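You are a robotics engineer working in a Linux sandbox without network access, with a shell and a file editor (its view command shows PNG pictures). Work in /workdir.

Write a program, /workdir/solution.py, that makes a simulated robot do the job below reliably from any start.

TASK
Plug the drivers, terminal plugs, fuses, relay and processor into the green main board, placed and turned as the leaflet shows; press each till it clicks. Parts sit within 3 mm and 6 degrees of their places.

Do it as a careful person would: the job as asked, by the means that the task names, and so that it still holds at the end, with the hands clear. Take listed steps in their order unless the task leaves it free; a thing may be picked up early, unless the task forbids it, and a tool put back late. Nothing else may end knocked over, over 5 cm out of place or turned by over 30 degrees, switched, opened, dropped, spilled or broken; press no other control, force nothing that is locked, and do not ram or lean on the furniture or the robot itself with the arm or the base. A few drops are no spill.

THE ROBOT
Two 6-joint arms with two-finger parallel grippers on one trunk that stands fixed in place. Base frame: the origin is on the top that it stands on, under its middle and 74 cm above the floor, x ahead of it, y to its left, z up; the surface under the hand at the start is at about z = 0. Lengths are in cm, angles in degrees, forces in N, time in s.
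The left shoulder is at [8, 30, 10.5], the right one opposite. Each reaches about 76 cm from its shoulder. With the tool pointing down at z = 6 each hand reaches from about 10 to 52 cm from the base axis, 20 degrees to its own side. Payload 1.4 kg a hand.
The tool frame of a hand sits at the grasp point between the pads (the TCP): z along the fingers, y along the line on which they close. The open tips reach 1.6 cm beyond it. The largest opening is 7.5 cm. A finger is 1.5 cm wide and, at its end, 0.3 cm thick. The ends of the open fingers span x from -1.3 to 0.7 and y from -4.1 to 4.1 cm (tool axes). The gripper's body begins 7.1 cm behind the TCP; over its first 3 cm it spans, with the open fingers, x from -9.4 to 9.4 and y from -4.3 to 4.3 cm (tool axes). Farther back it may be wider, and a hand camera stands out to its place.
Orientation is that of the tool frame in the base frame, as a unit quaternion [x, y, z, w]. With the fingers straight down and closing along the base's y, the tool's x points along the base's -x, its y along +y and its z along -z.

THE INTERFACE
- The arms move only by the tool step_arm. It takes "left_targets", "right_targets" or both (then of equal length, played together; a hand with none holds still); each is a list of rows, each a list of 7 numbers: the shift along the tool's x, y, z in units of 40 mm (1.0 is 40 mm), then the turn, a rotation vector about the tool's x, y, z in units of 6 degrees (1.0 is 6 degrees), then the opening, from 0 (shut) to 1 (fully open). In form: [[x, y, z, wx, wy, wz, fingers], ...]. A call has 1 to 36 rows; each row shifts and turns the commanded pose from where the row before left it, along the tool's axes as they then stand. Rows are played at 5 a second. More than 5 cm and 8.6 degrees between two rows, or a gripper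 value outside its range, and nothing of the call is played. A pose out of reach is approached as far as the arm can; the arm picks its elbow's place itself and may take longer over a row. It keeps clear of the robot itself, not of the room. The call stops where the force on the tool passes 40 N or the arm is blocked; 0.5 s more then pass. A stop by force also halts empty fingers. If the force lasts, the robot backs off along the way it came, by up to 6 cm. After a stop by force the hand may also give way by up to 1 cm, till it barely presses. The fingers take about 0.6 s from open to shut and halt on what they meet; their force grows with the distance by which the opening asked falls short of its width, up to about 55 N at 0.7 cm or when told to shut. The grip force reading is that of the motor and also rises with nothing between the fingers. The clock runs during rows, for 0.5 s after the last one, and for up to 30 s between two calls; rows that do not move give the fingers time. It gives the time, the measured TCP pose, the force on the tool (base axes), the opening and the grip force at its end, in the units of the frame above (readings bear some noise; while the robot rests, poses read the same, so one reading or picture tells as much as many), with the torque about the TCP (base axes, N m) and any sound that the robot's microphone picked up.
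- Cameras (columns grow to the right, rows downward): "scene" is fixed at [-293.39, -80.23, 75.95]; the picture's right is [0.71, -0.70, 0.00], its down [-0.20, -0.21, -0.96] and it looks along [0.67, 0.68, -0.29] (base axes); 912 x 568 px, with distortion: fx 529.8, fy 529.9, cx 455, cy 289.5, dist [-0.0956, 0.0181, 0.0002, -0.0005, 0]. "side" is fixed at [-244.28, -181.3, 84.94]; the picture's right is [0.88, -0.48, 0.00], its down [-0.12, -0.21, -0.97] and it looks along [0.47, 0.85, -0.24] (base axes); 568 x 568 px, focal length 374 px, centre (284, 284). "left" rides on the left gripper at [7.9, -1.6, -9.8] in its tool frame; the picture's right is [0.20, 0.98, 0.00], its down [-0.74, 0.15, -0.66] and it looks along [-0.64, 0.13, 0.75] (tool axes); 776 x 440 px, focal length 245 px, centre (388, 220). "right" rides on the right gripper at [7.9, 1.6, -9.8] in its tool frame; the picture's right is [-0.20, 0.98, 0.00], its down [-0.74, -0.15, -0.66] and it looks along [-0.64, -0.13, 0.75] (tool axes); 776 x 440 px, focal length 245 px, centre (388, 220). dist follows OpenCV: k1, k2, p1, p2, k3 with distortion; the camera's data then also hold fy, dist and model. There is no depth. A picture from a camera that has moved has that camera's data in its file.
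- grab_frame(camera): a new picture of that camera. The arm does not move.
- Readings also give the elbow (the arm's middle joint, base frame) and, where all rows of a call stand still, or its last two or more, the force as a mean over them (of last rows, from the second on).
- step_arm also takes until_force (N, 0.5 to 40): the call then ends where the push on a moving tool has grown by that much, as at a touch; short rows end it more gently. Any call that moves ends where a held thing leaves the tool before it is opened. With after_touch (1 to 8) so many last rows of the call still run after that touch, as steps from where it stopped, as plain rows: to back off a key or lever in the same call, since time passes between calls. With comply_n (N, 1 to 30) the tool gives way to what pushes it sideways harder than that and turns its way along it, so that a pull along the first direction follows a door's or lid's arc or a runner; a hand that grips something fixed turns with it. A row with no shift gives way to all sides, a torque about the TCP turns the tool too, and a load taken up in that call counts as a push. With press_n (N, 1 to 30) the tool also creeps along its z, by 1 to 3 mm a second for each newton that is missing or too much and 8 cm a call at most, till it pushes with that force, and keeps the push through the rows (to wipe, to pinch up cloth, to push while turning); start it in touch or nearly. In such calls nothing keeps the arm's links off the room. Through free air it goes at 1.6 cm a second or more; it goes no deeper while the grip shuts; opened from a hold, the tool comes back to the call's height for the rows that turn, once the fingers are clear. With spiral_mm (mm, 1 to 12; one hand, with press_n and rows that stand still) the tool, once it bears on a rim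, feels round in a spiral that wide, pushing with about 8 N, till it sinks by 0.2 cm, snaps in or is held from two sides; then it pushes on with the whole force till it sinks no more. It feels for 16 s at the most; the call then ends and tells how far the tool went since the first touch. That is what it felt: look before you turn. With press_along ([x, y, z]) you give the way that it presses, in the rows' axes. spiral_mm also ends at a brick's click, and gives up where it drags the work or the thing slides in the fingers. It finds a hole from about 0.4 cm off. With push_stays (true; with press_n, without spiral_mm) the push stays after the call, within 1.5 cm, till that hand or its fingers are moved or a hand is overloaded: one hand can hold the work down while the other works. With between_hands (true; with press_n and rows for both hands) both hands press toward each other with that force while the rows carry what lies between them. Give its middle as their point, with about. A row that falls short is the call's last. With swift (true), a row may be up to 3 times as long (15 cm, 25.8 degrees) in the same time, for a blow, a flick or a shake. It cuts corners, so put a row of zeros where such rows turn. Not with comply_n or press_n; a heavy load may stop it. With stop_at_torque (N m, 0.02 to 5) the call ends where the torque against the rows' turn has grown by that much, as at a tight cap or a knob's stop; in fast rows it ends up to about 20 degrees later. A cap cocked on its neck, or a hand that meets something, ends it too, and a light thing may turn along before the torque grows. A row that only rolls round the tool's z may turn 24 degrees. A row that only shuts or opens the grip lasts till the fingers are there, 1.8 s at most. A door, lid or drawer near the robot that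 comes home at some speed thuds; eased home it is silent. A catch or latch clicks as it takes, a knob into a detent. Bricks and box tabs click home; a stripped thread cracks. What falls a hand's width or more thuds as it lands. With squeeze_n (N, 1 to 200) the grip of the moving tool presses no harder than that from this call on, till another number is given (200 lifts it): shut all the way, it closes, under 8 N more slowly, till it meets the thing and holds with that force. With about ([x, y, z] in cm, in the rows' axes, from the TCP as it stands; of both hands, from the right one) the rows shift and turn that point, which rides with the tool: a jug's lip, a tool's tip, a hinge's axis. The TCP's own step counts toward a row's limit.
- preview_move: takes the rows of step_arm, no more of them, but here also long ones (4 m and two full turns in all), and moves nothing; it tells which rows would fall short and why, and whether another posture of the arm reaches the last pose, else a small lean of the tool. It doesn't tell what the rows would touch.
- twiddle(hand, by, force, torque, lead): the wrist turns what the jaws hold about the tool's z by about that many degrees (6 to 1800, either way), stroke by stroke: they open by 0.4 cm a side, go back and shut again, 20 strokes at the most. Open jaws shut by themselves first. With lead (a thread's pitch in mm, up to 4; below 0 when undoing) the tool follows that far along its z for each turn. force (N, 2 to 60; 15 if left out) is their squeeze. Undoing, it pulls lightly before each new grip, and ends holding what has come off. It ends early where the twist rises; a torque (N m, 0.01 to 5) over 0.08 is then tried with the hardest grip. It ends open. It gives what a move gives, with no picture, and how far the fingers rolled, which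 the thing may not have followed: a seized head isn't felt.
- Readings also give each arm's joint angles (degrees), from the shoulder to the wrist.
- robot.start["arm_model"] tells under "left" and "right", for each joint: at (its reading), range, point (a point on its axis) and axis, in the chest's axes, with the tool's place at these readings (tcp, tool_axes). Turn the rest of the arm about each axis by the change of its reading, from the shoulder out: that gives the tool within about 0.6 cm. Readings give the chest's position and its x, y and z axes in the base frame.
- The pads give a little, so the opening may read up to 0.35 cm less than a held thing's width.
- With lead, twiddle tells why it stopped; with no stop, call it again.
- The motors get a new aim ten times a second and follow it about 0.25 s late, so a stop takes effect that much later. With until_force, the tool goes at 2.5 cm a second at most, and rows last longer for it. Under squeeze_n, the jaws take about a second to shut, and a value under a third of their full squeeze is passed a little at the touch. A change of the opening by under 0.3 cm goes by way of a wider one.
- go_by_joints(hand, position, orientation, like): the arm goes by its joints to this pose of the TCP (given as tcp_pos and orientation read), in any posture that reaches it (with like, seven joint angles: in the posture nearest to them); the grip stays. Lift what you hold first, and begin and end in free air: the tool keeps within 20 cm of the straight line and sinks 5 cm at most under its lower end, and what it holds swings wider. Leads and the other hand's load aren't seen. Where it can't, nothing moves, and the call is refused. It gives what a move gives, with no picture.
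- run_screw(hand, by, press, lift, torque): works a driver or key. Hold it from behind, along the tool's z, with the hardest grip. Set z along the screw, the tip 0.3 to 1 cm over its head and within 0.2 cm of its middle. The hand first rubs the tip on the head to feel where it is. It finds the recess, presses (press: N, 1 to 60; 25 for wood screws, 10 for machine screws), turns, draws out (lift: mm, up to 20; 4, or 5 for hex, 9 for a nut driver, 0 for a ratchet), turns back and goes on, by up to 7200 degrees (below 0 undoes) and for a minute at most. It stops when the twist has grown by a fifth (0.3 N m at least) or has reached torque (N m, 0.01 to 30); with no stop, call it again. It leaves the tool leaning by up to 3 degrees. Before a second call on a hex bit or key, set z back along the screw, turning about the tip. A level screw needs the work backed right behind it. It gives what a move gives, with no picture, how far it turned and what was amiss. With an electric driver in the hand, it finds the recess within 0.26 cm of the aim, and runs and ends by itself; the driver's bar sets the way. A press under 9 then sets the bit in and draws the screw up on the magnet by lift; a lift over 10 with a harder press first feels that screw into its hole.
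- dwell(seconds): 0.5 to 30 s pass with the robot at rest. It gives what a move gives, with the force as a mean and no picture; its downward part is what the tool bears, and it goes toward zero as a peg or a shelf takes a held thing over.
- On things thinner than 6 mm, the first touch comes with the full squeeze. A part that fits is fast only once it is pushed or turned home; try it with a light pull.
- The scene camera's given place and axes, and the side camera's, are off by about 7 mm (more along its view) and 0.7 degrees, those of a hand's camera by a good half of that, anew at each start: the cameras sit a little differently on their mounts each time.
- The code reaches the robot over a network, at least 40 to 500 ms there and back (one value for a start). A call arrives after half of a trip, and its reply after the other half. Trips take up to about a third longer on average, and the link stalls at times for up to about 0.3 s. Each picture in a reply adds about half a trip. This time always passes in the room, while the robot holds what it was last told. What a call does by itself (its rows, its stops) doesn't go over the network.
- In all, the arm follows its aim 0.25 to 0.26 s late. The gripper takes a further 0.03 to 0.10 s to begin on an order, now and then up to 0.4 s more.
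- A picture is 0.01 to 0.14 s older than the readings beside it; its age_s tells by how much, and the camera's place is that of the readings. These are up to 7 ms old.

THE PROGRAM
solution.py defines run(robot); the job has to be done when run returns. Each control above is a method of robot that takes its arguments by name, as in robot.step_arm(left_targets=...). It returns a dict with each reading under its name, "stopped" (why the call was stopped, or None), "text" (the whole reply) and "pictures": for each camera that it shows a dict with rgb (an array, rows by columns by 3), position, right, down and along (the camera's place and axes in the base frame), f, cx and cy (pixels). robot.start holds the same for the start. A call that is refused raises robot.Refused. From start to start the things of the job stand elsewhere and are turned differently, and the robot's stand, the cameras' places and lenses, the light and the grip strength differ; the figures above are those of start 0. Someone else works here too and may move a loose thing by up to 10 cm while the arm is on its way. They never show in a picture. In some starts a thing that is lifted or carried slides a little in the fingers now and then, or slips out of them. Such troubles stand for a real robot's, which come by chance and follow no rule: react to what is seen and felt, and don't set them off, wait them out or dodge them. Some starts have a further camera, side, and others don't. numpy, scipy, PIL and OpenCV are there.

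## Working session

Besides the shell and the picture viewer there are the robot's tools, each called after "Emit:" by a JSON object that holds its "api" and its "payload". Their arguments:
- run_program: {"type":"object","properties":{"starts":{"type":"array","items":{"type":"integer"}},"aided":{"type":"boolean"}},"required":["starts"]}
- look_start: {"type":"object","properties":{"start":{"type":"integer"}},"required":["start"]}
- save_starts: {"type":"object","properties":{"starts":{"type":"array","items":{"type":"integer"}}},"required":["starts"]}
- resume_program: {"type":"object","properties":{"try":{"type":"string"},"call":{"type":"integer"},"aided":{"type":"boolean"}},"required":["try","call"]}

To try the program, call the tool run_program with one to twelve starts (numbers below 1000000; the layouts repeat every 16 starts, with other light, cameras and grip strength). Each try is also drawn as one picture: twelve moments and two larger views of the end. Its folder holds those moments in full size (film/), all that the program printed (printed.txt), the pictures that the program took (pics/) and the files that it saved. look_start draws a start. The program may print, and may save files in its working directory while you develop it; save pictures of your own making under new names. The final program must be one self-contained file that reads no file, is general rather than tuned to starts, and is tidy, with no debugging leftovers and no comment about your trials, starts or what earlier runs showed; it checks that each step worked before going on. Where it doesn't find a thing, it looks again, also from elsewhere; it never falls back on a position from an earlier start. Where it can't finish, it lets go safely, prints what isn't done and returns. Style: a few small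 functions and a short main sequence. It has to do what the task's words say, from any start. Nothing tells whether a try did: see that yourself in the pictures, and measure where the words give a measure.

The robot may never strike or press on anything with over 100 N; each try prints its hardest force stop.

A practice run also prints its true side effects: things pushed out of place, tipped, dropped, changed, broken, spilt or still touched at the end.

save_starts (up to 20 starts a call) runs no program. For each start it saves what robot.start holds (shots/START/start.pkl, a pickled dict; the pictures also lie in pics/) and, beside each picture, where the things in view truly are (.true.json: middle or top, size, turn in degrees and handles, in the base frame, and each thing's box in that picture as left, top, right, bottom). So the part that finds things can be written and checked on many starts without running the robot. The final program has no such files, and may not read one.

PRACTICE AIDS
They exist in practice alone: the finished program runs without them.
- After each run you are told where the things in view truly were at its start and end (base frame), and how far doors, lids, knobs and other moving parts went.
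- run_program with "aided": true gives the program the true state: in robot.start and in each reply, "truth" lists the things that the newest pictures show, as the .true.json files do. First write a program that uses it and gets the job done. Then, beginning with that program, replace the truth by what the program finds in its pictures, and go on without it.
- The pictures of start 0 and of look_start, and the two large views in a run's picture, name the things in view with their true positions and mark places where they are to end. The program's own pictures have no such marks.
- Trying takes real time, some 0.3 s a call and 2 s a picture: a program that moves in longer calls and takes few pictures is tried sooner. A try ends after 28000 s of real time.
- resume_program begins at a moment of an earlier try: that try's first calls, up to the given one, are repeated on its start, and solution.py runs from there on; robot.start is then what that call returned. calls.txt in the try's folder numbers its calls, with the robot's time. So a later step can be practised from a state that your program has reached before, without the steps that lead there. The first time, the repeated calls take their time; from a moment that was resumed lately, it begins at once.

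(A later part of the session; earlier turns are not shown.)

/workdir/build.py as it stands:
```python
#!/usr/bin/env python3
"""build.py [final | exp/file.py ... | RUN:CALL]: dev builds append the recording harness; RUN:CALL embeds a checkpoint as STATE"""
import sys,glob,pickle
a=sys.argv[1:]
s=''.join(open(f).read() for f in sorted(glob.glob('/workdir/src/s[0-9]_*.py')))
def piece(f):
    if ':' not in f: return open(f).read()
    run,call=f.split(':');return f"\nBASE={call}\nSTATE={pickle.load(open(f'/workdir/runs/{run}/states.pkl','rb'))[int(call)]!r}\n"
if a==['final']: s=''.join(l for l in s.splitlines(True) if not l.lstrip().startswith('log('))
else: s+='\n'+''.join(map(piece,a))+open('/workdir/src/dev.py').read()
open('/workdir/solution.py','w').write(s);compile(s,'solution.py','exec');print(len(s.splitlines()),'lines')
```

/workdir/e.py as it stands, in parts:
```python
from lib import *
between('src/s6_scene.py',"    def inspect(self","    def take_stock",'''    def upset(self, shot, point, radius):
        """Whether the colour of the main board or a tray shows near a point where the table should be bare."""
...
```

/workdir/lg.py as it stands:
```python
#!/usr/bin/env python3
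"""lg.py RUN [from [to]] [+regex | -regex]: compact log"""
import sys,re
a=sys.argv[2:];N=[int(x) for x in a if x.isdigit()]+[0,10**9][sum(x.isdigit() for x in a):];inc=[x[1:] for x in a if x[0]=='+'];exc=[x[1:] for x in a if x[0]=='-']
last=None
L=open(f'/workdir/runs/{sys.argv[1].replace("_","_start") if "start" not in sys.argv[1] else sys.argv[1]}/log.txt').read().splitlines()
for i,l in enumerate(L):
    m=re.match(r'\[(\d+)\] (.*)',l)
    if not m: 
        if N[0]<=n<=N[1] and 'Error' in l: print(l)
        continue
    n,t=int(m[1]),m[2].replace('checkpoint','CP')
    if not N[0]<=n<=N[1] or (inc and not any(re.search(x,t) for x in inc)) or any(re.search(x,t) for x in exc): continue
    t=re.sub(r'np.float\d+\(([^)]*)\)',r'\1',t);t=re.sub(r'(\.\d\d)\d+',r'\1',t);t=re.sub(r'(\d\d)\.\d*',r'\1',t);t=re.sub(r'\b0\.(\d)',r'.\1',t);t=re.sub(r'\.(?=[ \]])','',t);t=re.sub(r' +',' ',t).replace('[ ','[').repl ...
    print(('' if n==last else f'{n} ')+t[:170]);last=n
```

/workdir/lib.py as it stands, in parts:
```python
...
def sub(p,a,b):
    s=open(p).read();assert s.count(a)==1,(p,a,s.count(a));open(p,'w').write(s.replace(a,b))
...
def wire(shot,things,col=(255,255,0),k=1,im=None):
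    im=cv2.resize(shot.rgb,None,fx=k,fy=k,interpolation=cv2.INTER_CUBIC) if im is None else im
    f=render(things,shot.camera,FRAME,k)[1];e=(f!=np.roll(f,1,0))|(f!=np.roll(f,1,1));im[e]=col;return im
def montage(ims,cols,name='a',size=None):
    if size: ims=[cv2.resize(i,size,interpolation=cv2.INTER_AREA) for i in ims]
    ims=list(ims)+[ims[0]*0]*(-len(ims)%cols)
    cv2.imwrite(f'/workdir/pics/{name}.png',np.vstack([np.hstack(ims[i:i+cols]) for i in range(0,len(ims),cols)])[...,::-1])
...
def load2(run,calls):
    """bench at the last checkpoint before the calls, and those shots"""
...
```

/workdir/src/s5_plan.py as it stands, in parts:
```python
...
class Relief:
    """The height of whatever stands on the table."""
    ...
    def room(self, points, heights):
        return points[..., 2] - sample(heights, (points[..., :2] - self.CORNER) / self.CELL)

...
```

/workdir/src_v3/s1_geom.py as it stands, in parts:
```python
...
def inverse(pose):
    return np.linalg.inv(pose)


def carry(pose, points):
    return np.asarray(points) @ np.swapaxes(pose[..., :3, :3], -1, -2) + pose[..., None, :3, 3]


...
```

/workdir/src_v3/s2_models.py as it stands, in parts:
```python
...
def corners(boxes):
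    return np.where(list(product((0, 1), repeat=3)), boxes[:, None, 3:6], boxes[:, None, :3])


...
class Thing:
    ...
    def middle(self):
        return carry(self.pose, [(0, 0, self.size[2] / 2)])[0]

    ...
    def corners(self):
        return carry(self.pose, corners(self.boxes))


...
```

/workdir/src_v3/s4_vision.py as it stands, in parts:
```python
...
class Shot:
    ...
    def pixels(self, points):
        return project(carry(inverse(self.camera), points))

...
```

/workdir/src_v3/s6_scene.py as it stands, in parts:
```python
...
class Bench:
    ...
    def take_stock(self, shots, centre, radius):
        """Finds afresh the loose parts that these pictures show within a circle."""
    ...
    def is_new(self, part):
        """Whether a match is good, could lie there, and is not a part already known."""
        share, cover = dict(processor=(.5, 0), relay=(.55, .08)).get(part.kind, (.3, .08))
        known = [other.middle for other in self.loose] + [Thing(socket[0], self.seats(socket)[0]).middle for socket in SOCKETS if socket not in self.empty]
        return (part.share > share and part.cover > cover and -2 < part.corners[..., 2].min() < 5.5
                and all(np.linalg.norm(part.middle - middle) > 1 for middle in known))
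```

```bash
cd /workdir && ./lg.py 036_5 0 560 +'stock relay.*True|SETB' | cut -c1-170 | head -12; echo; ./lg.py 036_9 0 975 +'stock relay.*True' | cut -c1-170 | head -12;  ./lg.py 036_9 905 975 +'stock relay|SETB|CP|upset' | cut -c1-170 | head -20; echo;  ./lg.py 036_13 0 345 +'stock blue.*True|SETB' | cut -c1-170 | head -14; echo;  ./lg.py 036_8 0 410 +'stock orange.*True|SETB' | cut -c1-170 | head -14
```

```text
38 stock relay .21 [14 -9 1.4] True relay at [13 -9.26 1.57] r 40 up [.01 -.02 1] yaw 75 sh .94 cv .33 | d [-.13 -.11 -.03] tilt 1/0 dyaw 0
243 SETBACK the part is no longer where it was 
321 stock relay .07 [41 -4.5 1.4] True relay at [41 -5.21 2.67] r 50 up [.03 -.97 -.26] yaw -139 sh .83 cv .76 | d [27 3.96 1.07] tilt 105/0 dyaw 146
370 SETBACK the part does not sit right 
516 stock relay .12 [37 -8.5 1.4] True relay at [39 -8.68 1.53] r 51 up [-.08 -.8 .6] yaw 42 sh .72 cv .56 | d [25 .49 -.07] tilt 53/0 dyaw -33
538 stock relay .23 [14 -9 1.4] True relay at [13 -9.29 1.54] r 40 up [0 -.05 1] yaw 75 sh .93 cv .34 | d [-.22 -.06 -.1] tilt 3/0 dyaw -0
SETBACK the part is no longer where it was 
542 stock relay .17 [13 -9.5 1.4] True relay at [13 -9.27 1.86] r 40 up [.02 -.01 1] yaw 75 sh .75 cv .18 | d [-.09 -.04 .22] tilt 2/0 dyaw -0

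39 stock relay .19 [12 -59 1.4] True relay at [11 -59 1.54] r 30 up [.03 -.04 1] yaw 83 sh .92 cv .20 | d [.04 .02 -.06] tilt 3/0 dyaw 1
68 stock relay .09 [48 -48 1.4] True relay at [49 -48 2.39] r 47 up [-.02 -.96 -.3] yaw 88 sh .84 cv .67 | d [37 11 .79] tilt 107/0 dyaw 6
909 stock relay .08 [48 -46 1.4] True relay at [49 -43 2.55] r 46 up [-.66 -.7 -.27] yaw -26 sh .74 cv .55 | d [38 16 1.22] tilt 107/0 dyaw -107
933 stock relay .2 [12 -59 1.4] True relay at [11 -59 1.27] r 30 up [.02 -.05 1] yaw 83 sh .94 cv .40 | d [-.12 -.15 -.09] tilt 3/0 dyaw 1
937 stock relay .31 [12 -59 1.4] True relay at [11 -59 1.55] r 30 up [.01 .01 1] yaw 83 sh .79 cv .62 | d [.01 -.04 .18] tilt 1/0 dyaw 1
945 stock relay .31 [12 -59 1.4] True relay at [11 -59 1.67] r 30 up [.01 0 1] yaw 83 sh .87 cv .56 | d [.05 -.14 .3] tilt 0/0 dyaw 0
949 stock relay .27 [12 -59 1.4] True relay at [11 -59 1.66] r 30 up [0 -.01 1] yaw 83 sh .83 cv .53 | d [.03 -.14 .29] tilt 1/0 dyaw 1
905 CP 905 t=1850 ('relay', .8, -4.8)
909 upset 0
upset 0
stock relay .08 [48 -46 1.4] True relay at [49 -43 2.55] r 46 up [-.66 -.7 -.27] yaw -26 sh .74 cv .55 | d [38 16 1.22] tilt 107/0 dyaw -107
933 stock relay .2 [12 -59 1.4] True relay at [11 -59 1.27] r 30 up [.02 -.05 1] yaw 83 sh .94 cv .40 | d [-.12 -.15 -.09] tilt 3/0 dyaw 1
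SETBACK the part is no longer where it was 
CP 933 t=1916 ('relay', .8, -4.8)
937 upset 0
upset 0
stock relay .31 [12 -59 1.4] True relay at [11 -59 1.55] r 30 up [.01 .01 1] yaw 83 sh .79 cv .62 | d [.01 -.04 .18] tilt 1/0 dyaw 1
939 SETBACK the part is no longer where it was 
CP 939 t=1949 ('relay', .8, -4.8)
945 upset 0
upset 0
upset 0
stock relay .31 [12 -59 1.4] True relay at [11 -59 1.67] r 30 up [.01 0 1] yaw 83 sh .87 cv .56 | d [.05 -.14 .3] tilt 0/0 dyaw 0
949 upset 0
upset 0
stock relay .27 [12 -59 1.4] True relay at [11 -59 1.66] r 30 up [0 -.01 1] yaw 83 sh .83 cv .53 | d [.03 -.14 .29] tilt 1/0 dyaw 1
957 CP 957 t=1987 ('relay', .8, -4.8)

38 stock blue driver .3 [31 -13 1.4] True blue driver at [31 -13 1.08] r 30 up [.08 -.01 1] yaw 142 sh .82 cv .67 | d [.13 .04 -.12] tilt 5/0 dyaw 1
stock blue driver .26 [19 -3.5 1.4] True blue driver at [18 -3.93 1.84] r 29 up [-.31 .21 .93] yaw 4 sh .60 cv .65 | d [.06 -.02 -.46] tilt 22/6 dyaw 7
stock blue driver .28 [13 -.5 1.4] True blue driver at [13 -.64 1.08] r 30 up [.04 .02 1] yaw -6 sh .93 cv .57 | d [.21 .07 -.12] tilt 3/0 dyaw -2
317 stock blue driver .32 [26 -17 1.4] True blue driver at [26 -17 1.24] r 24 up [.03 0 1] yaw 141 sh .68 cv .69 | d [.17 .09 .04] tilt 2/0 dyaw -0
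340 stock blue driver .31 [26 -17 1.4] True blue driver at [26 -17 1.16] r 24 up [0 0 1] yaw 141 sh .79 cv .67 | d [.02 .16 -.02] tilt 0/0 dyaw 0
stock blue driver .28 [19 -4 1.4] True blue driver at [19 -3.95 2.32] r 29 up [-.1 .08 .99] yaw 177 sh .62 cv .75 | d [.11 .1 .09] tilt 7/6 dyaw 0
stock blue driver .25 [13 -.5 1.4] True blue driver at [13 -.66 1.12] r 30 up [-.19 .02 .98] yaw -5 sh .76 cv .64 | d [-.05 .17 .01] tilt 11/0 dyaw -1
SETBACK the part is no longer where it was 
344 stock blue driver .32 [26 -17 1.4] True blue driver at [26 -17 1.35] r 24 up [.01 0 1] yaw 141 sh .74 cv .66 | d [.04 .19 .18] tilt 1/0 dyaw 0

38 stock orange fuse .22 [39 47 1.4] True orange fuse at [40 47 .49] r 38 up [-.01 1 .02] yaw -128 sh .89 cv 1.17 | d [-.02 .08 .09] tilt 89/90 dyaw 0
406 stock orange fuse .23 [31 51 1.4] True orange fuse at [31 51 .68] r 33 up [.05 -.98 .21] yaw 53 sh .91 cv 1.47 | d [.01 -.09 .18] tilt 78/90 dyaw 0
410 stock orange fuse .23 [31 51 1.4] True orange fuse at [31 51 .69] r 33 up [0 1 .01] yaw -127 sh .86 cv 1.09 | d [0 -.05 .19] tilt 89/90 dyaw 1
```

```bash
cd /workdir && export OMP_NUM_THREADS=1 && grep -n "def leaflet" -A5 src/s2*; cat > /tmp/t.py <<'EOF'
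from lib import *
ims=[]
for run,cs,p in (('036_5',[319,321],[41,-5.2,2.67]),('036_9',[907,909],[49.5,-43.5,2.55])):
    b,S=load2(run,cs)
    for s in S:
        im=wire(s,b.leaflets);cv2.circle(im,tuple(np.int32(s.pixels(np.array([p]))[0]).tolist()),25,(255,0,0),2);ims.append(im)
    print(carry(inverse(b.leaflets[0].pose),[p]))
montage(ims,2,size=(620,352))
EOF
python3 - < /tmp/t.py
```

```text
89:def leaflet():
90-    return sum((box('slate', 0, y, 42, .5, 0, min(2 * y + 19.5, 27)) for y in np.arange(-9.5, 12, .5)),
91-               box('slate', 0, 24, 200, 24, 0, 60))
92-
93-
94-MODELS = {name: np.array(boxes) for name, boxes in {
[[13.39 -9.17  2.67]]
[[ 9.71 -8.34  2.55]]
```

View /workdir/pics/a.png

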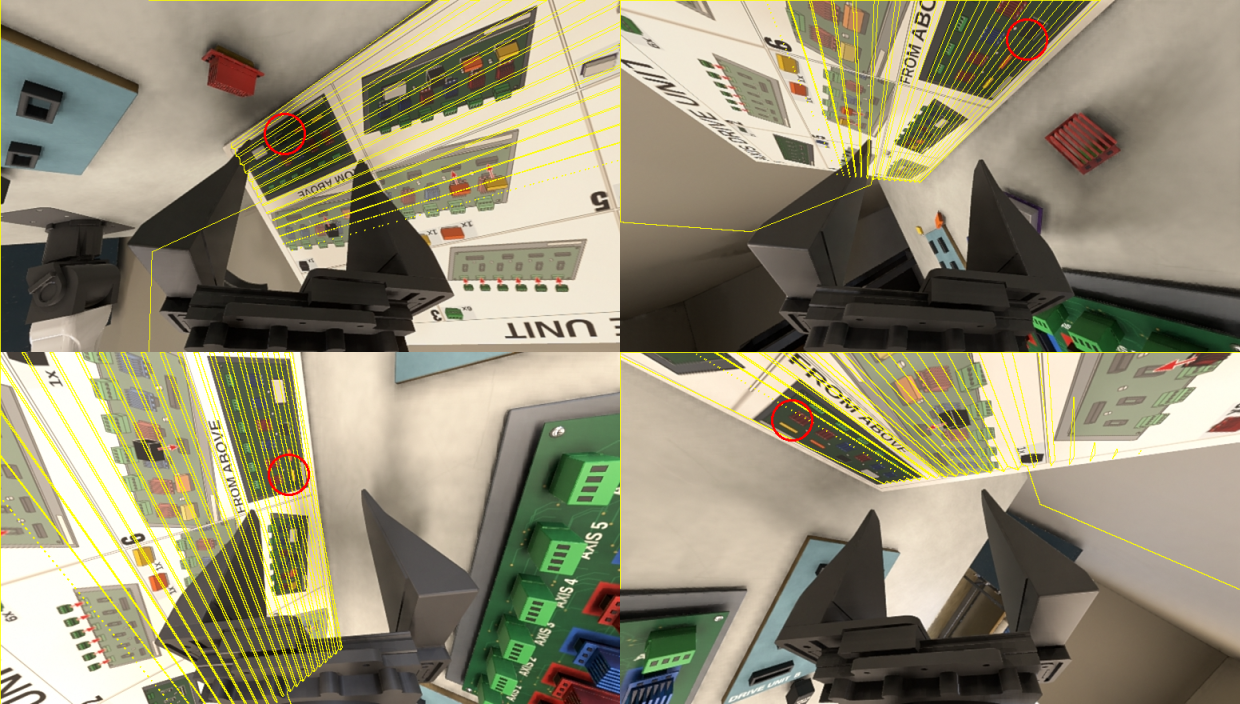

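```bash
cd /workdir && export OMP_NUM_THREADS=1 && python3 - <<'EOF'
from lib import *
S='src/s6_scene.py'
sub(S,'"""Whether a match is good, could lie there, and is not a part already known."""','"""Whether a match is good, could lie there, and is neither print on the leaflet nor a part already known."""')
sub(S,"""        return (part.share > share and part.cover > cover and -2 < part.corners[..., 2].min() < 5.5
""","""        sheet = Relief(self.leaflets)
        return (part.share > share and part.cover > cover and -2 < part.corners[..., 2].min() < 5.5
                and sheet.room(part.middle[None] * [1, 1, 0], sheet.fine)[0] > -.4
""")
EOF
python3 - <<'EOF'
from lib import *
b,S=load2('036_5',[319,321]);b.take_stock(S,np.array([45,0,1.]),9)
EOF
./build.py
```

```text
stock red driver 0.25 [37.   1.   1.4] True red driver at [37.09  0.99  1.33] r 43 up [-0.61 -0.01  0.79] yaw -120 sh 0.70 cv 0.53 | d [-0.03 -0.14  0.23] tilt 37/37 dyaw 0
stock relay 0.08 [40.  -5.5  1.4] False relay at [42.04 -4.82  2.65] r 50 up [ 0.02 -0.97 -0.26] yaw -139 sh 0.78 cv 0.78 | d [28.32  4.35  1.05] tilt 105/0 dyaw 146
stock relay 0.07 [39.5  7.   1.4] False relay at [41.11  9.79  0.14] r 41 up [0.77 0.47 0.43] yaw -36 sh 0.70 cv 0.07 | d [27.38 18.96 -1.46] tilt 64/0 dyaw -111
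stock relay 0.05 [42.  -3.5  1.4] False relay at [42.04 -4.81  2.66] r 50 up [ 0.02 -0.96 -0.27] yaw -138 sh 0.78 cv 0.77 | d [28.32  4.36  1.06] tilt 105/0 dyaw 147
1769 lines
```

```bash
cd /workdir && ./build.py && wc -l solution.py && ls runs | tail -5
```

```text
1769 lines
1769 solution.py
036_start3
036_start4
036_start5
036_start8
036_start9
```

Emit:
{"api": "run_program", "payload": {"starts": [20,25,16,26,27,30,22,28], "aided": true}}

```text
start 20: the program ran to its end; ended at 2628 s after 1226 calls; force stops 0; side effects: none; picture: runs/037_start20/film.png
truly, at the start (base frame, cm): green main board middle [33.0, -32.0, 1.4], turned -45.0 degrees; motor driver middle [45.1, -22.2, 1.2], turned -143.0 degrees; motor driver middle [31.7, -13.9, 1.2], turned 48.0 degrees; motor driver middle [20.8, -37.9, 1.2], turned -17.0 degrees; motor driver middle [11.6, -7.8, 2.2], turned 85.0 degrees; terminal plug middle [47.6, -62.8, 0.7], turned -75.0 degrees; terminal plug middle [59.0, -36.2, 2.3], turned 46.0 degrees; terminal plug middle [59.5, -55.6, 0.7], turned -127.0 degrees; power relay middle [67.3, -36.9, 1.4], turned 143.0 degrees; processor module middle [64.3, -55.0, 1.0], turned -149.0 degrees; drive unit parts board middle [53.5, -47.6, 1.0], turned -45.0 degrees; drive unit parts board middle [17.9, -11.1, 1.0], turned -46.0 degrees
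truly, at the end (base frame, cm): green main board middle [33.0, -32.0, 1.4], turned -45.0 degrees; motor driver middle [34.9, -33.3, 3.2], turned -44.0 degrees; motor driver middle [28.7, -27.1, 3.2], turned -45.0 degrees; motor driver middle [41.1, -39.5, 3.2], turned 135.0 degrees; motor driver middle [25.5, -24.0, 3.2], turned 135.0 degrees; motor driver middle [38.0, -36.4, 3.2], turned 135.0 degrees; motor driver middle [31.7, -30.2, 3.2], turned -45.0 degrees; terminal plug middle [35.6, -26.4, 3.2], turned -44.0 degrees; terminal plug middle [32.5, -23.3, 3.2], turned -45.0 degrees; terminal plug middle [38.7, -29.5, 3.2], turned -45.0 degrees; terminal plug middle [29.4, -20.2, 3.2], turned -44.0 degrees; terminal plug middle [41.8, -32.6, 3.3], turned -45.0 degrees; terminal plug middle [44.9, -35.7, 3.2], turned -45.0 degrees; plug-in fuse middle [25.8, -31.6, 3.4], turned 134.0 degrees; power relay middle [30.2, -36.0, 3.6], turned -45.0 degrees; processor module middle [35.9, -41.7, 3.0], turned -45.0 degrees
Not done: the yellow fuse for socket 13; the main board has moved
15 of 16 parts are plugged in.
real 3310 s, cpu 585 s

start 25: the program ran to its end; ended at 1253 s after 598 calls; force stops 0; side effects: none; picture: runs/037_start25/film.png
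truly, at the start (base frame, cm): green main board middle [25.7, -31.0, 1.4], turned -90.0 degrees; motor driver middle [29.1, -12.1, 2.2], turned 74.0 degrees; motor driver middle [15.1, -1.1, 1.5], turned -96.0 degrees; motor driver middle [25.2, -6.1, 2.2], turned -171.0 degrees; motor driver middle [42.5, -9.6, 1.8], turned 117.0 degrees; motor driver middle [45.5, -0.9, 1.2], turned 167.0 degrees; motor driver middle [13.4, -11.0, 1.2], turned 39.0 degrees; terminal plug middle [45.6, -47.1, 1.3], turned 65.0 degrees; terminal plug middle [37.8, -41.8, 1.3], turned -1.0 degrees; terminal plug middle [47.2, -63.9, 1.3], turned 72.0 degrees; terminal plug middle [30.4, -47.5, 0.7], turned -170.0 degrees; terminal plug middle [36.5, -49.9, 2.3], turned 57.0 degrees; terminal plug middle [44.6, -36.3, 1.3], turned -45.0 degrees; plug-in fuse middle [41.6, -27.7, 0.4], turned 144.0 degrees; plug-in fuse middle [35.9, -6.6, 1.4], turned -171.0 degrees; power relay middle [13.9, -59.0, 1.6], turned 82.0 degrees
truly, at the end (base frame, cm): green main board middle [25.7, -31.0, 1.4], turned -90.0 degrees; motor driver middle [26.1, -20.0, 3.2], turned 90.0 degrees; motor driver middle [26.2, -33.2, 3.2], turned -90.0 degrees; motor driver middle [26.1, -37.6, 3.2], turned 90.0 degrees; motor driver middle [26.1, -24.4, 3.2], turned -90.0 degrees; motor driver middle [26.1, -42.0, 3.2], turned 90.0 degrees; motor driver middle [26.1, -28.8, 3.2], turned 90.0 degrees; terminal plug middle [31.5, -28.8, 3.2], turned -90.0 degrees; terminal plug middle [31.5, -20.0, 3.2], turned -90.0 degrees; terminal plug middle [31.5, -37.6, 3.2], turned -90.0 degrees; terminal plug middle [31.5, -42.0, 3.2], turned -90.0 degrees; terminal plug middle [31.5, -24.4, 3.2], turned -90.0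 degrees; terminal plug middle [31.5, -33.2, 3.2], turned -90.0 degrees; plug-in fuse middle [20.9, -20.2, 3.4], turned -90.0 degrees; plug-in fuse middle [20.9, -25.6, 3.4], turned -90.0 degrees; power relay middle [20.9, -31.8, 3.6], turned -90.0 degrees
16 of 16 parts are plugged in.
real 1984 s, cpu 351 s

start 16: the program ran to its end; ended at 1298 s after 565 calls; force stops 0; side effects: none; picture: runs/037_start16/film.png
truly, at the start (base frame, cm): green main board middle [39.7, 21.1, 1.4], turned 133.0 degrees; motor driver middle [43.5, 45.5, 1.2], turned -7.0 degrees; motor driver middle [54.9, 29.8, 1.2], turned -103.0 degrees; motor driver middle [45.9, 34.3, 1.2], turned -149.0 degrees; motor driver middle [75.9, 38.9, 1.2], turned -29.0 degrees; motor driver middle [73.5, 32.0, 1.2], turned 137.0 degrees; motor driver middle [71.1, 40.8, 1.1], turned 171.0 degrees; terminal plug middle [60.2, 14.3, 0.7], turned -49.0 degrees; plug-in fuse middle [55.5, 11.6, 0.4], turned 167.0 degrees; plug-in fuse middle [66.2, 35.2, 1.8], turned -55.0 degrees; drive unit parts board middle [59.2, 39.1, 1.0], turned -135.0 degrees; drive unit parts board middle [23.1, 3.0, 1.0], turned -135.0 degrees; drive unit leaflet middle [62.1, -2.1, 13.3], turned -133.0 degrees
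truly, at the end (base frame, cm): green main board middle [39.7, 21.1, 1.4], turned 133.0 degrees; motor driver middle [46.9, 12.8, 3.2], turned -48.0 degrees; motor driver middle [43.9, 16.0, 3.2], turned -48.0 degrees; motor driver middle [40.9, 19.2, 3.2], turned -47.0 degrees; motor driver middle [37.9, 22.5, 3.2], turned -47.0 degrees; motor driver middle [31.9, 28.9, 3.2], turned 133.0 degrees; motor driver middle [34.9, 25.7, 3.2], turned -47.0 degrees; terminal plug middle [31.0, 22.0, 3.2], turned 133.0 degrees; terminal plug middle [42.9, 9.1, 3.2], turned 133.0 degrees; terminal plug middle [28.0, 25.2, 3.2], turned 133.0 degrees; terminal plug middle [36.9, 15.5, 3.2], turned 132.0 degrees; terminal plug middle [39.9, 12.3, 3.2], turned 133.0 degrees; terminal plug middle [33.9, 18.8, 3.2], turned 132.0 degrees; plug-in fuse middle [50.6, 16.4, 3.4], turned 133.0 degrees; plug-in fuse middle [46.9, 20.4, 3.4], turned 133.0 degrees; power relay middle [42.7, 24.9, 3.6], turned 132.0 degrees
truly, parts that move: brown mailer left inner wall turns from 90 (shut) to 0 (open) degrees: 0 at the start, 0 to 0 on the way, 0 at the end; brown mailer left outer wall turns from 90 (shut) to 0 (open) degrees: -0 at the start, -0 to -0 on the way, -0 at the end
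16 of 16 parts are plugged in.
real 1984 s, cpu 372 s

start 26: the program ran to its end; ended at 1548 s after 664 calls; force stops 0; side effects: none; picture: runs/037_start26/film.png
truly, at the start (base frame, cm): green main board middle [32.6, 28.3, 1.4], turned -52.0 degrees; motor driver middle [48.9, 15.3, 1.2], turned 156.0 degrees; motor driver middle [71.9, 27.8, 1.2], turned 118.0 degrees; motor driver middle [54.7, 56.0, 1.2], turned 90.0 degrees; motor driver middle [53.1, 40.2, 2.2], turned -75.0 degrees; motor driver middle [50.6, 30.3, 1.1], turned -19.0 degrees; motor driver middle [49.1, 52.6, 1.2], turned 118.0 degrees; terminal plug middle [15.9, 9.7, 2.3], turned -32.0 degrees; terminal plug middle [30.1, 9.1, 1.3], turned -146.0 degrees; terminal plug middle [55.1, 13.4, 1.3], turned 128.0 degrees; terminal plug middle [11.7, -3.1, 1.3], turned -70.0 degrees; terminal plug middle [41.4, -1.6, 1.3], turned 1.0 degrees; terminal plug middle [47.2, 9.0, 1.3], turned 108.0 degrees; plug-in fuse middle [75.5, 30.2, 0.4], turned 16.0 degrees; plug-in fuse middle [63.4, 30.9, 1.4], turned 89.0 degrees; power relay middle [26.3, -4.1, 2.6], turned -1.0 degrees
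truly, at the end (base frame, cm): green main board middle [32.6, 28.3, 1.4], turned -52.0 degrees; motor driver middle [26.2, 37.2, 3.2], turned -52.0 degrees; motor driver middle [34.3, 26.8, 3.2], turned 128.0 degrees; motor driver middle [37.0, 23.4, 3.2], turned 128.0 degrees; motor driver middle [28.9, 33.7, 3.2], turned -52.0 degrees; motor driver middle [39.8, 19.9, 3.2], turned -52.0 degrees; motor driver middle [31.6, 30.2, 3.2], turned 128.0 degrees; terminal plug middle [33.1, 37.0, 3.2], turned -52.0 degrees; terminal plug middle [30.4, 40.5, 3.2], turned -52.0 degrees; terminal plug middle [41.3, 26.7, 3.2], turned -53.0 degrees; terminal plug middle [44.0, 23.2, 3.4], turned -52.0 degrees; terminal plug middle [34.5, 32.6, 2.8], turned -58.0 degrees; terminal plug middle [38.6, 30.1, 3.2], turned -52.0 degrees; plug-in fuse middle [22.2, 33.8, 3.4], turned 129.0 degrees; plug-in fuse middle [25.5, 29.5, 3.4], turned 128.0 degrees; power relay middle [29.4, 24.7, 3.6], turned -52.0 degrees
16 of 16 parts are plugged in.
real 2345 s, cpu 479 s

start 27: the program ran to its end; ended at 1709 s after 754 calls; force stops 0; side effects: none; picture: runs/037_start27/film.png
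truly, at the start (base frame, cm): green main board middle [25.5, -39.1, 1.4], turned 64.0 degrees; motor driver middle [16.5, -27.9, 1.2], turned -67.0 degrees; motor driver middle [30.7, -4.2, 1.2], turned -165.0 degrees; motor driver middle [33.6, -13.8, 1.2], turned 97.0 degrees; motor driver middle [2.8, -11.2, 1.2], turned 93.0 degrees; motor driver middle [10.4, 0.8, 1.2], turned 120.0 degrees; motor driver middle [15.2, 0.5, 1.2], turned -145.0 degrees; terminal plug middle [51.8, -22.7, 1.3], turned -12.0 degrees; terminal plug middle [62.5, -47.5, 2.3], turned 62.0 degrees; terminal plug middle [58.7, -60.3, 0.7], turned 38.0 degrees; terminal plug middle [47.7, -58.9, 2.3], turned 170.0 degrees; terminal plug middle [47.9, -17.7, 1.3], turned 17.0 degrees; terminal plug middle [45.0, -23.9, 1.3], turned 8.0 degrees; plug-in fuse middle [13.4, -6.4, 1.4], turned 142.0 degrees; plug-in fuse middle [36.3, -2.9, 0.4], turned -25.0 degrees; power relay middle [60.3, -32.2, 1.4], turned 151.0 degrees
truly, at the end (base frame, cm): green main board middle [25.5, -39.1, 1.4], turned 64.0 degrees; motor driver middle [26.2, -36.9, 3.2], turned 63.0 degrees; motor driver middle [20.3, -48.7, 3.2], turned 63.0 degrees; motor driver middle [24.2, -40.9, 3.2], turned 64.0 degrees; motor driver middle [22.3, -44.8, 3.2], turned -117.0 degrees; motor driver middle [30.1, -29.0, 3.2], turned -116.0 degrees; motor driver middle [28.1, -33.0, 3.2], turned 63.0 degrees; terminal plug middle [17.4, -42.4, 3.2], turned 63.0 degrees; terminal plug middle [25.2, -26.6, 3.2], turned 64.0 degrees; terminal plug middle [23.3, -30.6, 3.2], turned 64.0 degrees; terminal plug middle [21.3, -34.5, 3.2], turned 63.0 degrees; terminal plug middle [19.4, -38.5, 3.2], turned 63.0 degrees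; terminal plug middle [15.5, -46.4, 3.2], turned 63.0 degrees; plug-in fuse middle [25.1, -50.9, 3.4], turned 64.0 degrees; plug-in fuse middle [27.5, -46.0, 3.4], turned 63.0 degrees; power relay middle [30.2, -40.5, 3.6], turned 64.0 degrees
16 of 16 parts are plugged in.
real 2640 s, cpu 533 s

start 30: the program ran to its end; ended at 1698 s after 832 calls; force stops 0; side effects: none; picture: runs/037_start30/film.png
truly, at the start (base frame, cm): green main board middle [36.8, -27.5, 1.4], turned 145.0 degrees; motor driver middle [11.2, -20.1, 2.2], turned 43.0 degrees; motor driver middle [19.3, -36.7, 1.2], turned 87.0 degrees; terminal plug middle [70.9, -44.6, 1.3], turned -13.0 degrees; terminal plug middle [59.8, -56.4, 1.3], turned -71.0 degrees; terminal plug middle [62.6, -33.2, 1.3], turned -44.0 degrees; plug-in fuse middle [35.5, -3.1, 0.4], turned 39.0 degrees; power relay middle [59.8, -36.6, 2.6], turned 37.0 degrees; processor module middle [32.1, -49.6, 1.0], turned -95.0 degrees; drive unit parts board middle [53.5, -47.6, 1.0], turned -45.0 degrees; drive unit parts board middle [17.5, -11.5, 1.0], turned -45.0 degrees; drive unit leaflet middle [58.8, -7.0, 13.3], turned -45.0 degrees
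truly, at the end (base frame, cm): green main board middle [36.8, -27.5, 1.4], turned 145.0 degrees; motor driver middle [34.8, -26.6, 3.2], turned -35.0 degrees; motor driver middle [42.0, -31.7, 3.2], turned -35.0 degrees; motor driver middle [31.2, -24.0, 3.2], turned -35.0 degrees; motor driver middle [45.5, -34.2, 3.2], turned 145.0 degrees; motor driver middle [27.6, -21.5, 3.2], turned -36.0 degrees; motor driver middle [38.4, -29.1, 3.2], turned 145.0 degrees; terminal plug middle [31.7, -30.9, 3.2], turned 145.0 degrees; terminal plug middle [35.3, -33.5, 3.2], turned 145.0 degrees; terminal plug middle [38.9, -36.1, 3.2], turned 145.0 degrees; terminal plug middle [42.4, -38.6, 3.2], turned 145.0 degrees; terminal plug middle [24.5, -25.9, 3.2], turned 145.0 degrees; terminal plug middle [28.1, -28.4, 3.2], turned 145.0 degrees; plug-in fuse middle [48.4, -29.8, 3.4], turned 146.0 degrees; plug-in fuse middle [44.0, -26.7, 3.4], turned -35.0 degrees; power relay middle [38.9, -23.1, 3.6], turned 144.0 degrees
truly, parts that move: brown mailer left front ear turns from 90 (shut) to 0 (open) degrees: -0 at the start, -0 to -0 on the way, -0 at the end; brown mailer left inner wall turns from 90 (shut) to 0 (open) degrees: 0 at the start, 0 to 0 on the way, 0 at the end; brown mailer left outer wall turns from 90 (shut) to 0 (open) degrees: -0 at the start, -0 to -0 on the way, -0 at the end; brown mailer front wall turns from 90 (shut) to 0 (open) degrees: 0 at the start, 0 to 0 on the way, 0 at the end; brown mailer right lid wing turns from 90 (shut) to 0 (open) degrees: 0 at the start, 0 to 0 on the way, 0 at the end; brown mailer lid turns from 90 (shut) to 0 (open) degrees: -0 at the start, -0 to -0 on the way, -0 at the end; brown mailer back wall turns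 from 90 (shut) to 0 (open) degrees: -0 at the start, -0 to -0 on the way, -0 at the end; brown mailer right outer wall turns from 90 (shut) to 0 (open) degrees: -0 at the start, -0 to -0 on the way, -0 at the end
16 of 16 parts are plugged in.
real 2611 s, cpu 481 s

start 22: the program ran to its end; ended at 1444 s after 608 calls; force stops 0; side effects: none; picture: runs/037_start22/film.png
truly, at the start (base frame, cm): green main board middle [25.7, -31.0, 1.4], turned -90.0 degrees; motor driver middle [42.8, -30.7, 1.2], turned 78.0 degrees; motor driver middle [11.5, -17.1, 1.2], turned -126.0 degrees; motor driver middle [19.7, -7.3, 2.1], turned 160.0 degrees; motor driver middle [36.0, -3.5, 2.1], turned -138.0 degrees; motor driver middle [37.4, -14.6, 1.3], turned -1.0 degrees; motor driver middle [44.5, -6.6, 1.2], turned 143.0 degrees; terminal plug middle [44.8, -63.3, 1.3], turned -62.0 degrees; terminal plug middle [39.6, -63.1, 2.3], turned -33.0 degrees; terminal plug middle [38.3, -44.9, 1.3], turned -118.0 degrees; terminal plug middle [46.0, -51.4, 0.7], turned 92.0 degrees; terminal plug middle [11.3, -43.6, 1.3], turned 135.0 degrees; terminal plug middle [38.5, -33.4, 1.3], turned -68.0 degrees; plug-in fuse middle [43.6, -18.6, 0.4], turned -143.0 degrees; plug-in fuse middle [13.0, 1.7, 0.4], turned -87.0 degrees; power relay middle [23.2, -47.5, 2.0], turned 78.0 degrees
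truly, at the end (base frame, cm): green main board middle [25.7, -31.0, 1.4], turned -90.0 degrees; motor driver middle [26.1, -20.0, 3.2], turned 91.0 degrees; motor driver middle [26.1, -33.2, 3.2], turned 90.0 degrees; motor driver middle [26.1, -42.0, 3.2], turned 90.0 degrees; motor driver middle [26.1, -24.4, 3.2], turned -89.0 degrees; motor driver middle [26.1, -37.6, 3.3], turned -90.0 degrees; motor driver middle [26.1, -28.8, 3.2], turned 90.0 degrees; terminal plug middle [31.5, -37.6, 3.2], turned -90.0 degrees; terminal plug middle [31.5, -28.8, 3.2], turned -90.0 degrees; terminal plug middle [31.5, -20.0, 3.2], turned -90.0 degrees; terminal plug middle [31.5, -42.0, 3.2], turned -91.0 degrees; terminal plug middle [31.5, -33.2, 3.2], turned -90.0 degrees; terminal plug middle [31.5, -24.4, 3.2], turned -89.0 degrees; plug-in fuse middle [20.9, -20.2, 3.4], turned -90.0 degrees; plug-in fuse middle [20.9, -25.6, 3.4], turned 90.0 degrees; power relay middle [20.9, -31.8, 3.6], turned -90.0 degrees
16 of 16 parts are plugged in.
real 2156 s, cpu 383 s

start 28: the program ran to its end; ended at 1600 s after 709 calls; force stops 0; side effects: none; picture: runs/037_start28/film.png
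truly, at the start (base frame, cm): green main board middle [32.1, -36.4, 1.4], turned 52.0 degrees; motor driver middle [14.5, 1.8, 1.2], turned 75.0 degrees; motor driver middle [45.3, -14.8, 1.2], turned 123.0 degrees; terminal plug middle [59.5, -27.3, 1.3], turned -32.0 degrees; terminal plug middle [39.9, -58.0, 1.3], turned -32.0 degrees; terminal plug middle [53.2, -22.5, 1.3], turned 134.0 degrees; terminal plug middle [50.1, -19.0, 1.3], turned -5.0 degrees; terminal plug middle [69.8, -50.3, 1.3], turned -134.0 degrees; power relay middle [64.2, -53.9, 1.6], turned -93.0 degrees; processor module middle [43.8, -62.7, 1.0], turned 47.0 degrees; drive unit parts board middle [53.5, -44.5, 1.0], turned -43.0 degrees; drive unit parts board middle [17.5, -11.5, 1.0], turned -45.0 degrees
truly, at the end (base frame, cm): green main board middle [32.2, -36.4, 1.4], turned 52.0 degrees; motor driver middle [25.1, -44.9, 3.2], turned -127.0 degrees; motor driver middle [33.2, -34.4, 3.2], turned 53.0 degrees; motor driver middle [30.5, -37.9, 3.2], turned 52.0 degrees; motor driver middle [27.8, -41.4, 3.2], turned -127.0 degrees; motor driver middle [35.9, -30.9, 3.2], turned 53.0 degrees; motor driver middle [38.6, -27.4, 3.2], turned -128.0 degrees; terminal plug middle [29.0, -31.1, 3.3], turned 52.0 degrees; terminal plug middle [31.6, -27.6, 3.2], turned 52.0 degrees; terminal plug middle [23.5, -38.1, 3.2], turned 53.0 degrees; terminal plug middle [26.2, -34.6, 3.2], turned 52.0 degrees; terminal plug middle [34.3, -24.1, 3.2], turned 52.0 degrees; plug-in fuse middle [29.4, -47.8, 3.4], turned 52.0 degrees; plug-in fuse middle [32.7, -43.6, 3.4], turned 53.0 degrees; power relay middle [36.5, -38.7, 3.6], turned 52.0 degrees; processor module middle [41.3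, -32.3, 3.0], turned 53.0 degrees
16 of 16 parts are plugged in.
real 2400 s, cpu 468 s
```

```bash
cd /workdir && cp -r src src_v4 && ./sm.py 037 | cut -c1-260
```

```text
== 037_start16 16 sockets t 1260.6   bad [16] 
  1plu@1 RRPIc
== 037_start20 17 sockets t 2579.9   bad [13] 
  1plu@1 RRPIcc | 12blu@354 PiiLPiiLPIc | 13yel@467 PLPLP(519:main-board).LPLP(562:main-board)LPLPLPLPLPLP | 14ora@668 LPLPIcc | 17yel@813 P(829:main-board).LPLPLPLPLPLPLPLP(978:main-board)LPLPLP(1037:main-board).LPLPLPLPLPLPLPLPLPLPL
== 037_start22 16 sockets t 1411.7   bad [16] 
  1plu@1 RRPIc | 15rel@487 R(514:no-longer)PLPLPIcc
== 037_start25 16 sockets t 1224.0   bad [16] 
  1plu@1 RRPIc | 8red@253 PLPIccc
== 037_start26 16 sockets t 1491.7   bad [3, 16] 
  1plu@1 RRPIc | 3plu@85 R(112:no-longer)PIc | 10blu@363 P{pop}Ic
== 037_start27 16 sockets t 1680.2   bad [16] 
  1plu@1 RRPIc | 7red@226 P(237:fingers-hold)PLPIc | 12blu@429 PLP(462:main-board)Ic | 14ora@519 PLPLP(576:main-board)..LPIcc | 15rel@620 PLP(656:main-board).LPIc | 16pro@694 P(711:main-board)..LPIc
== 037_start28 16 sockets t 1567.6   bad [] 
  1plu@1 RRPIc | 5plu@139 (147:just-out)PLPIc | 8red@267 PiIc | 9red@304 (312:arm-fell)PiiLPIc | 11blu@417 Pi(447:main-board)...LPIc
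== 037_start30 16 sockets t 1662.0   bad [] 
  1plu@1 RRPIc | 11blu@391 PIccc | 12blu@420 PLP(453:main-board)Ic | 13yel@466 PWR(508:caught-its)PWR(549:caught-its)PLP(585:main-board)..LPLPLPLP(679:main-board)LPLPIc
```

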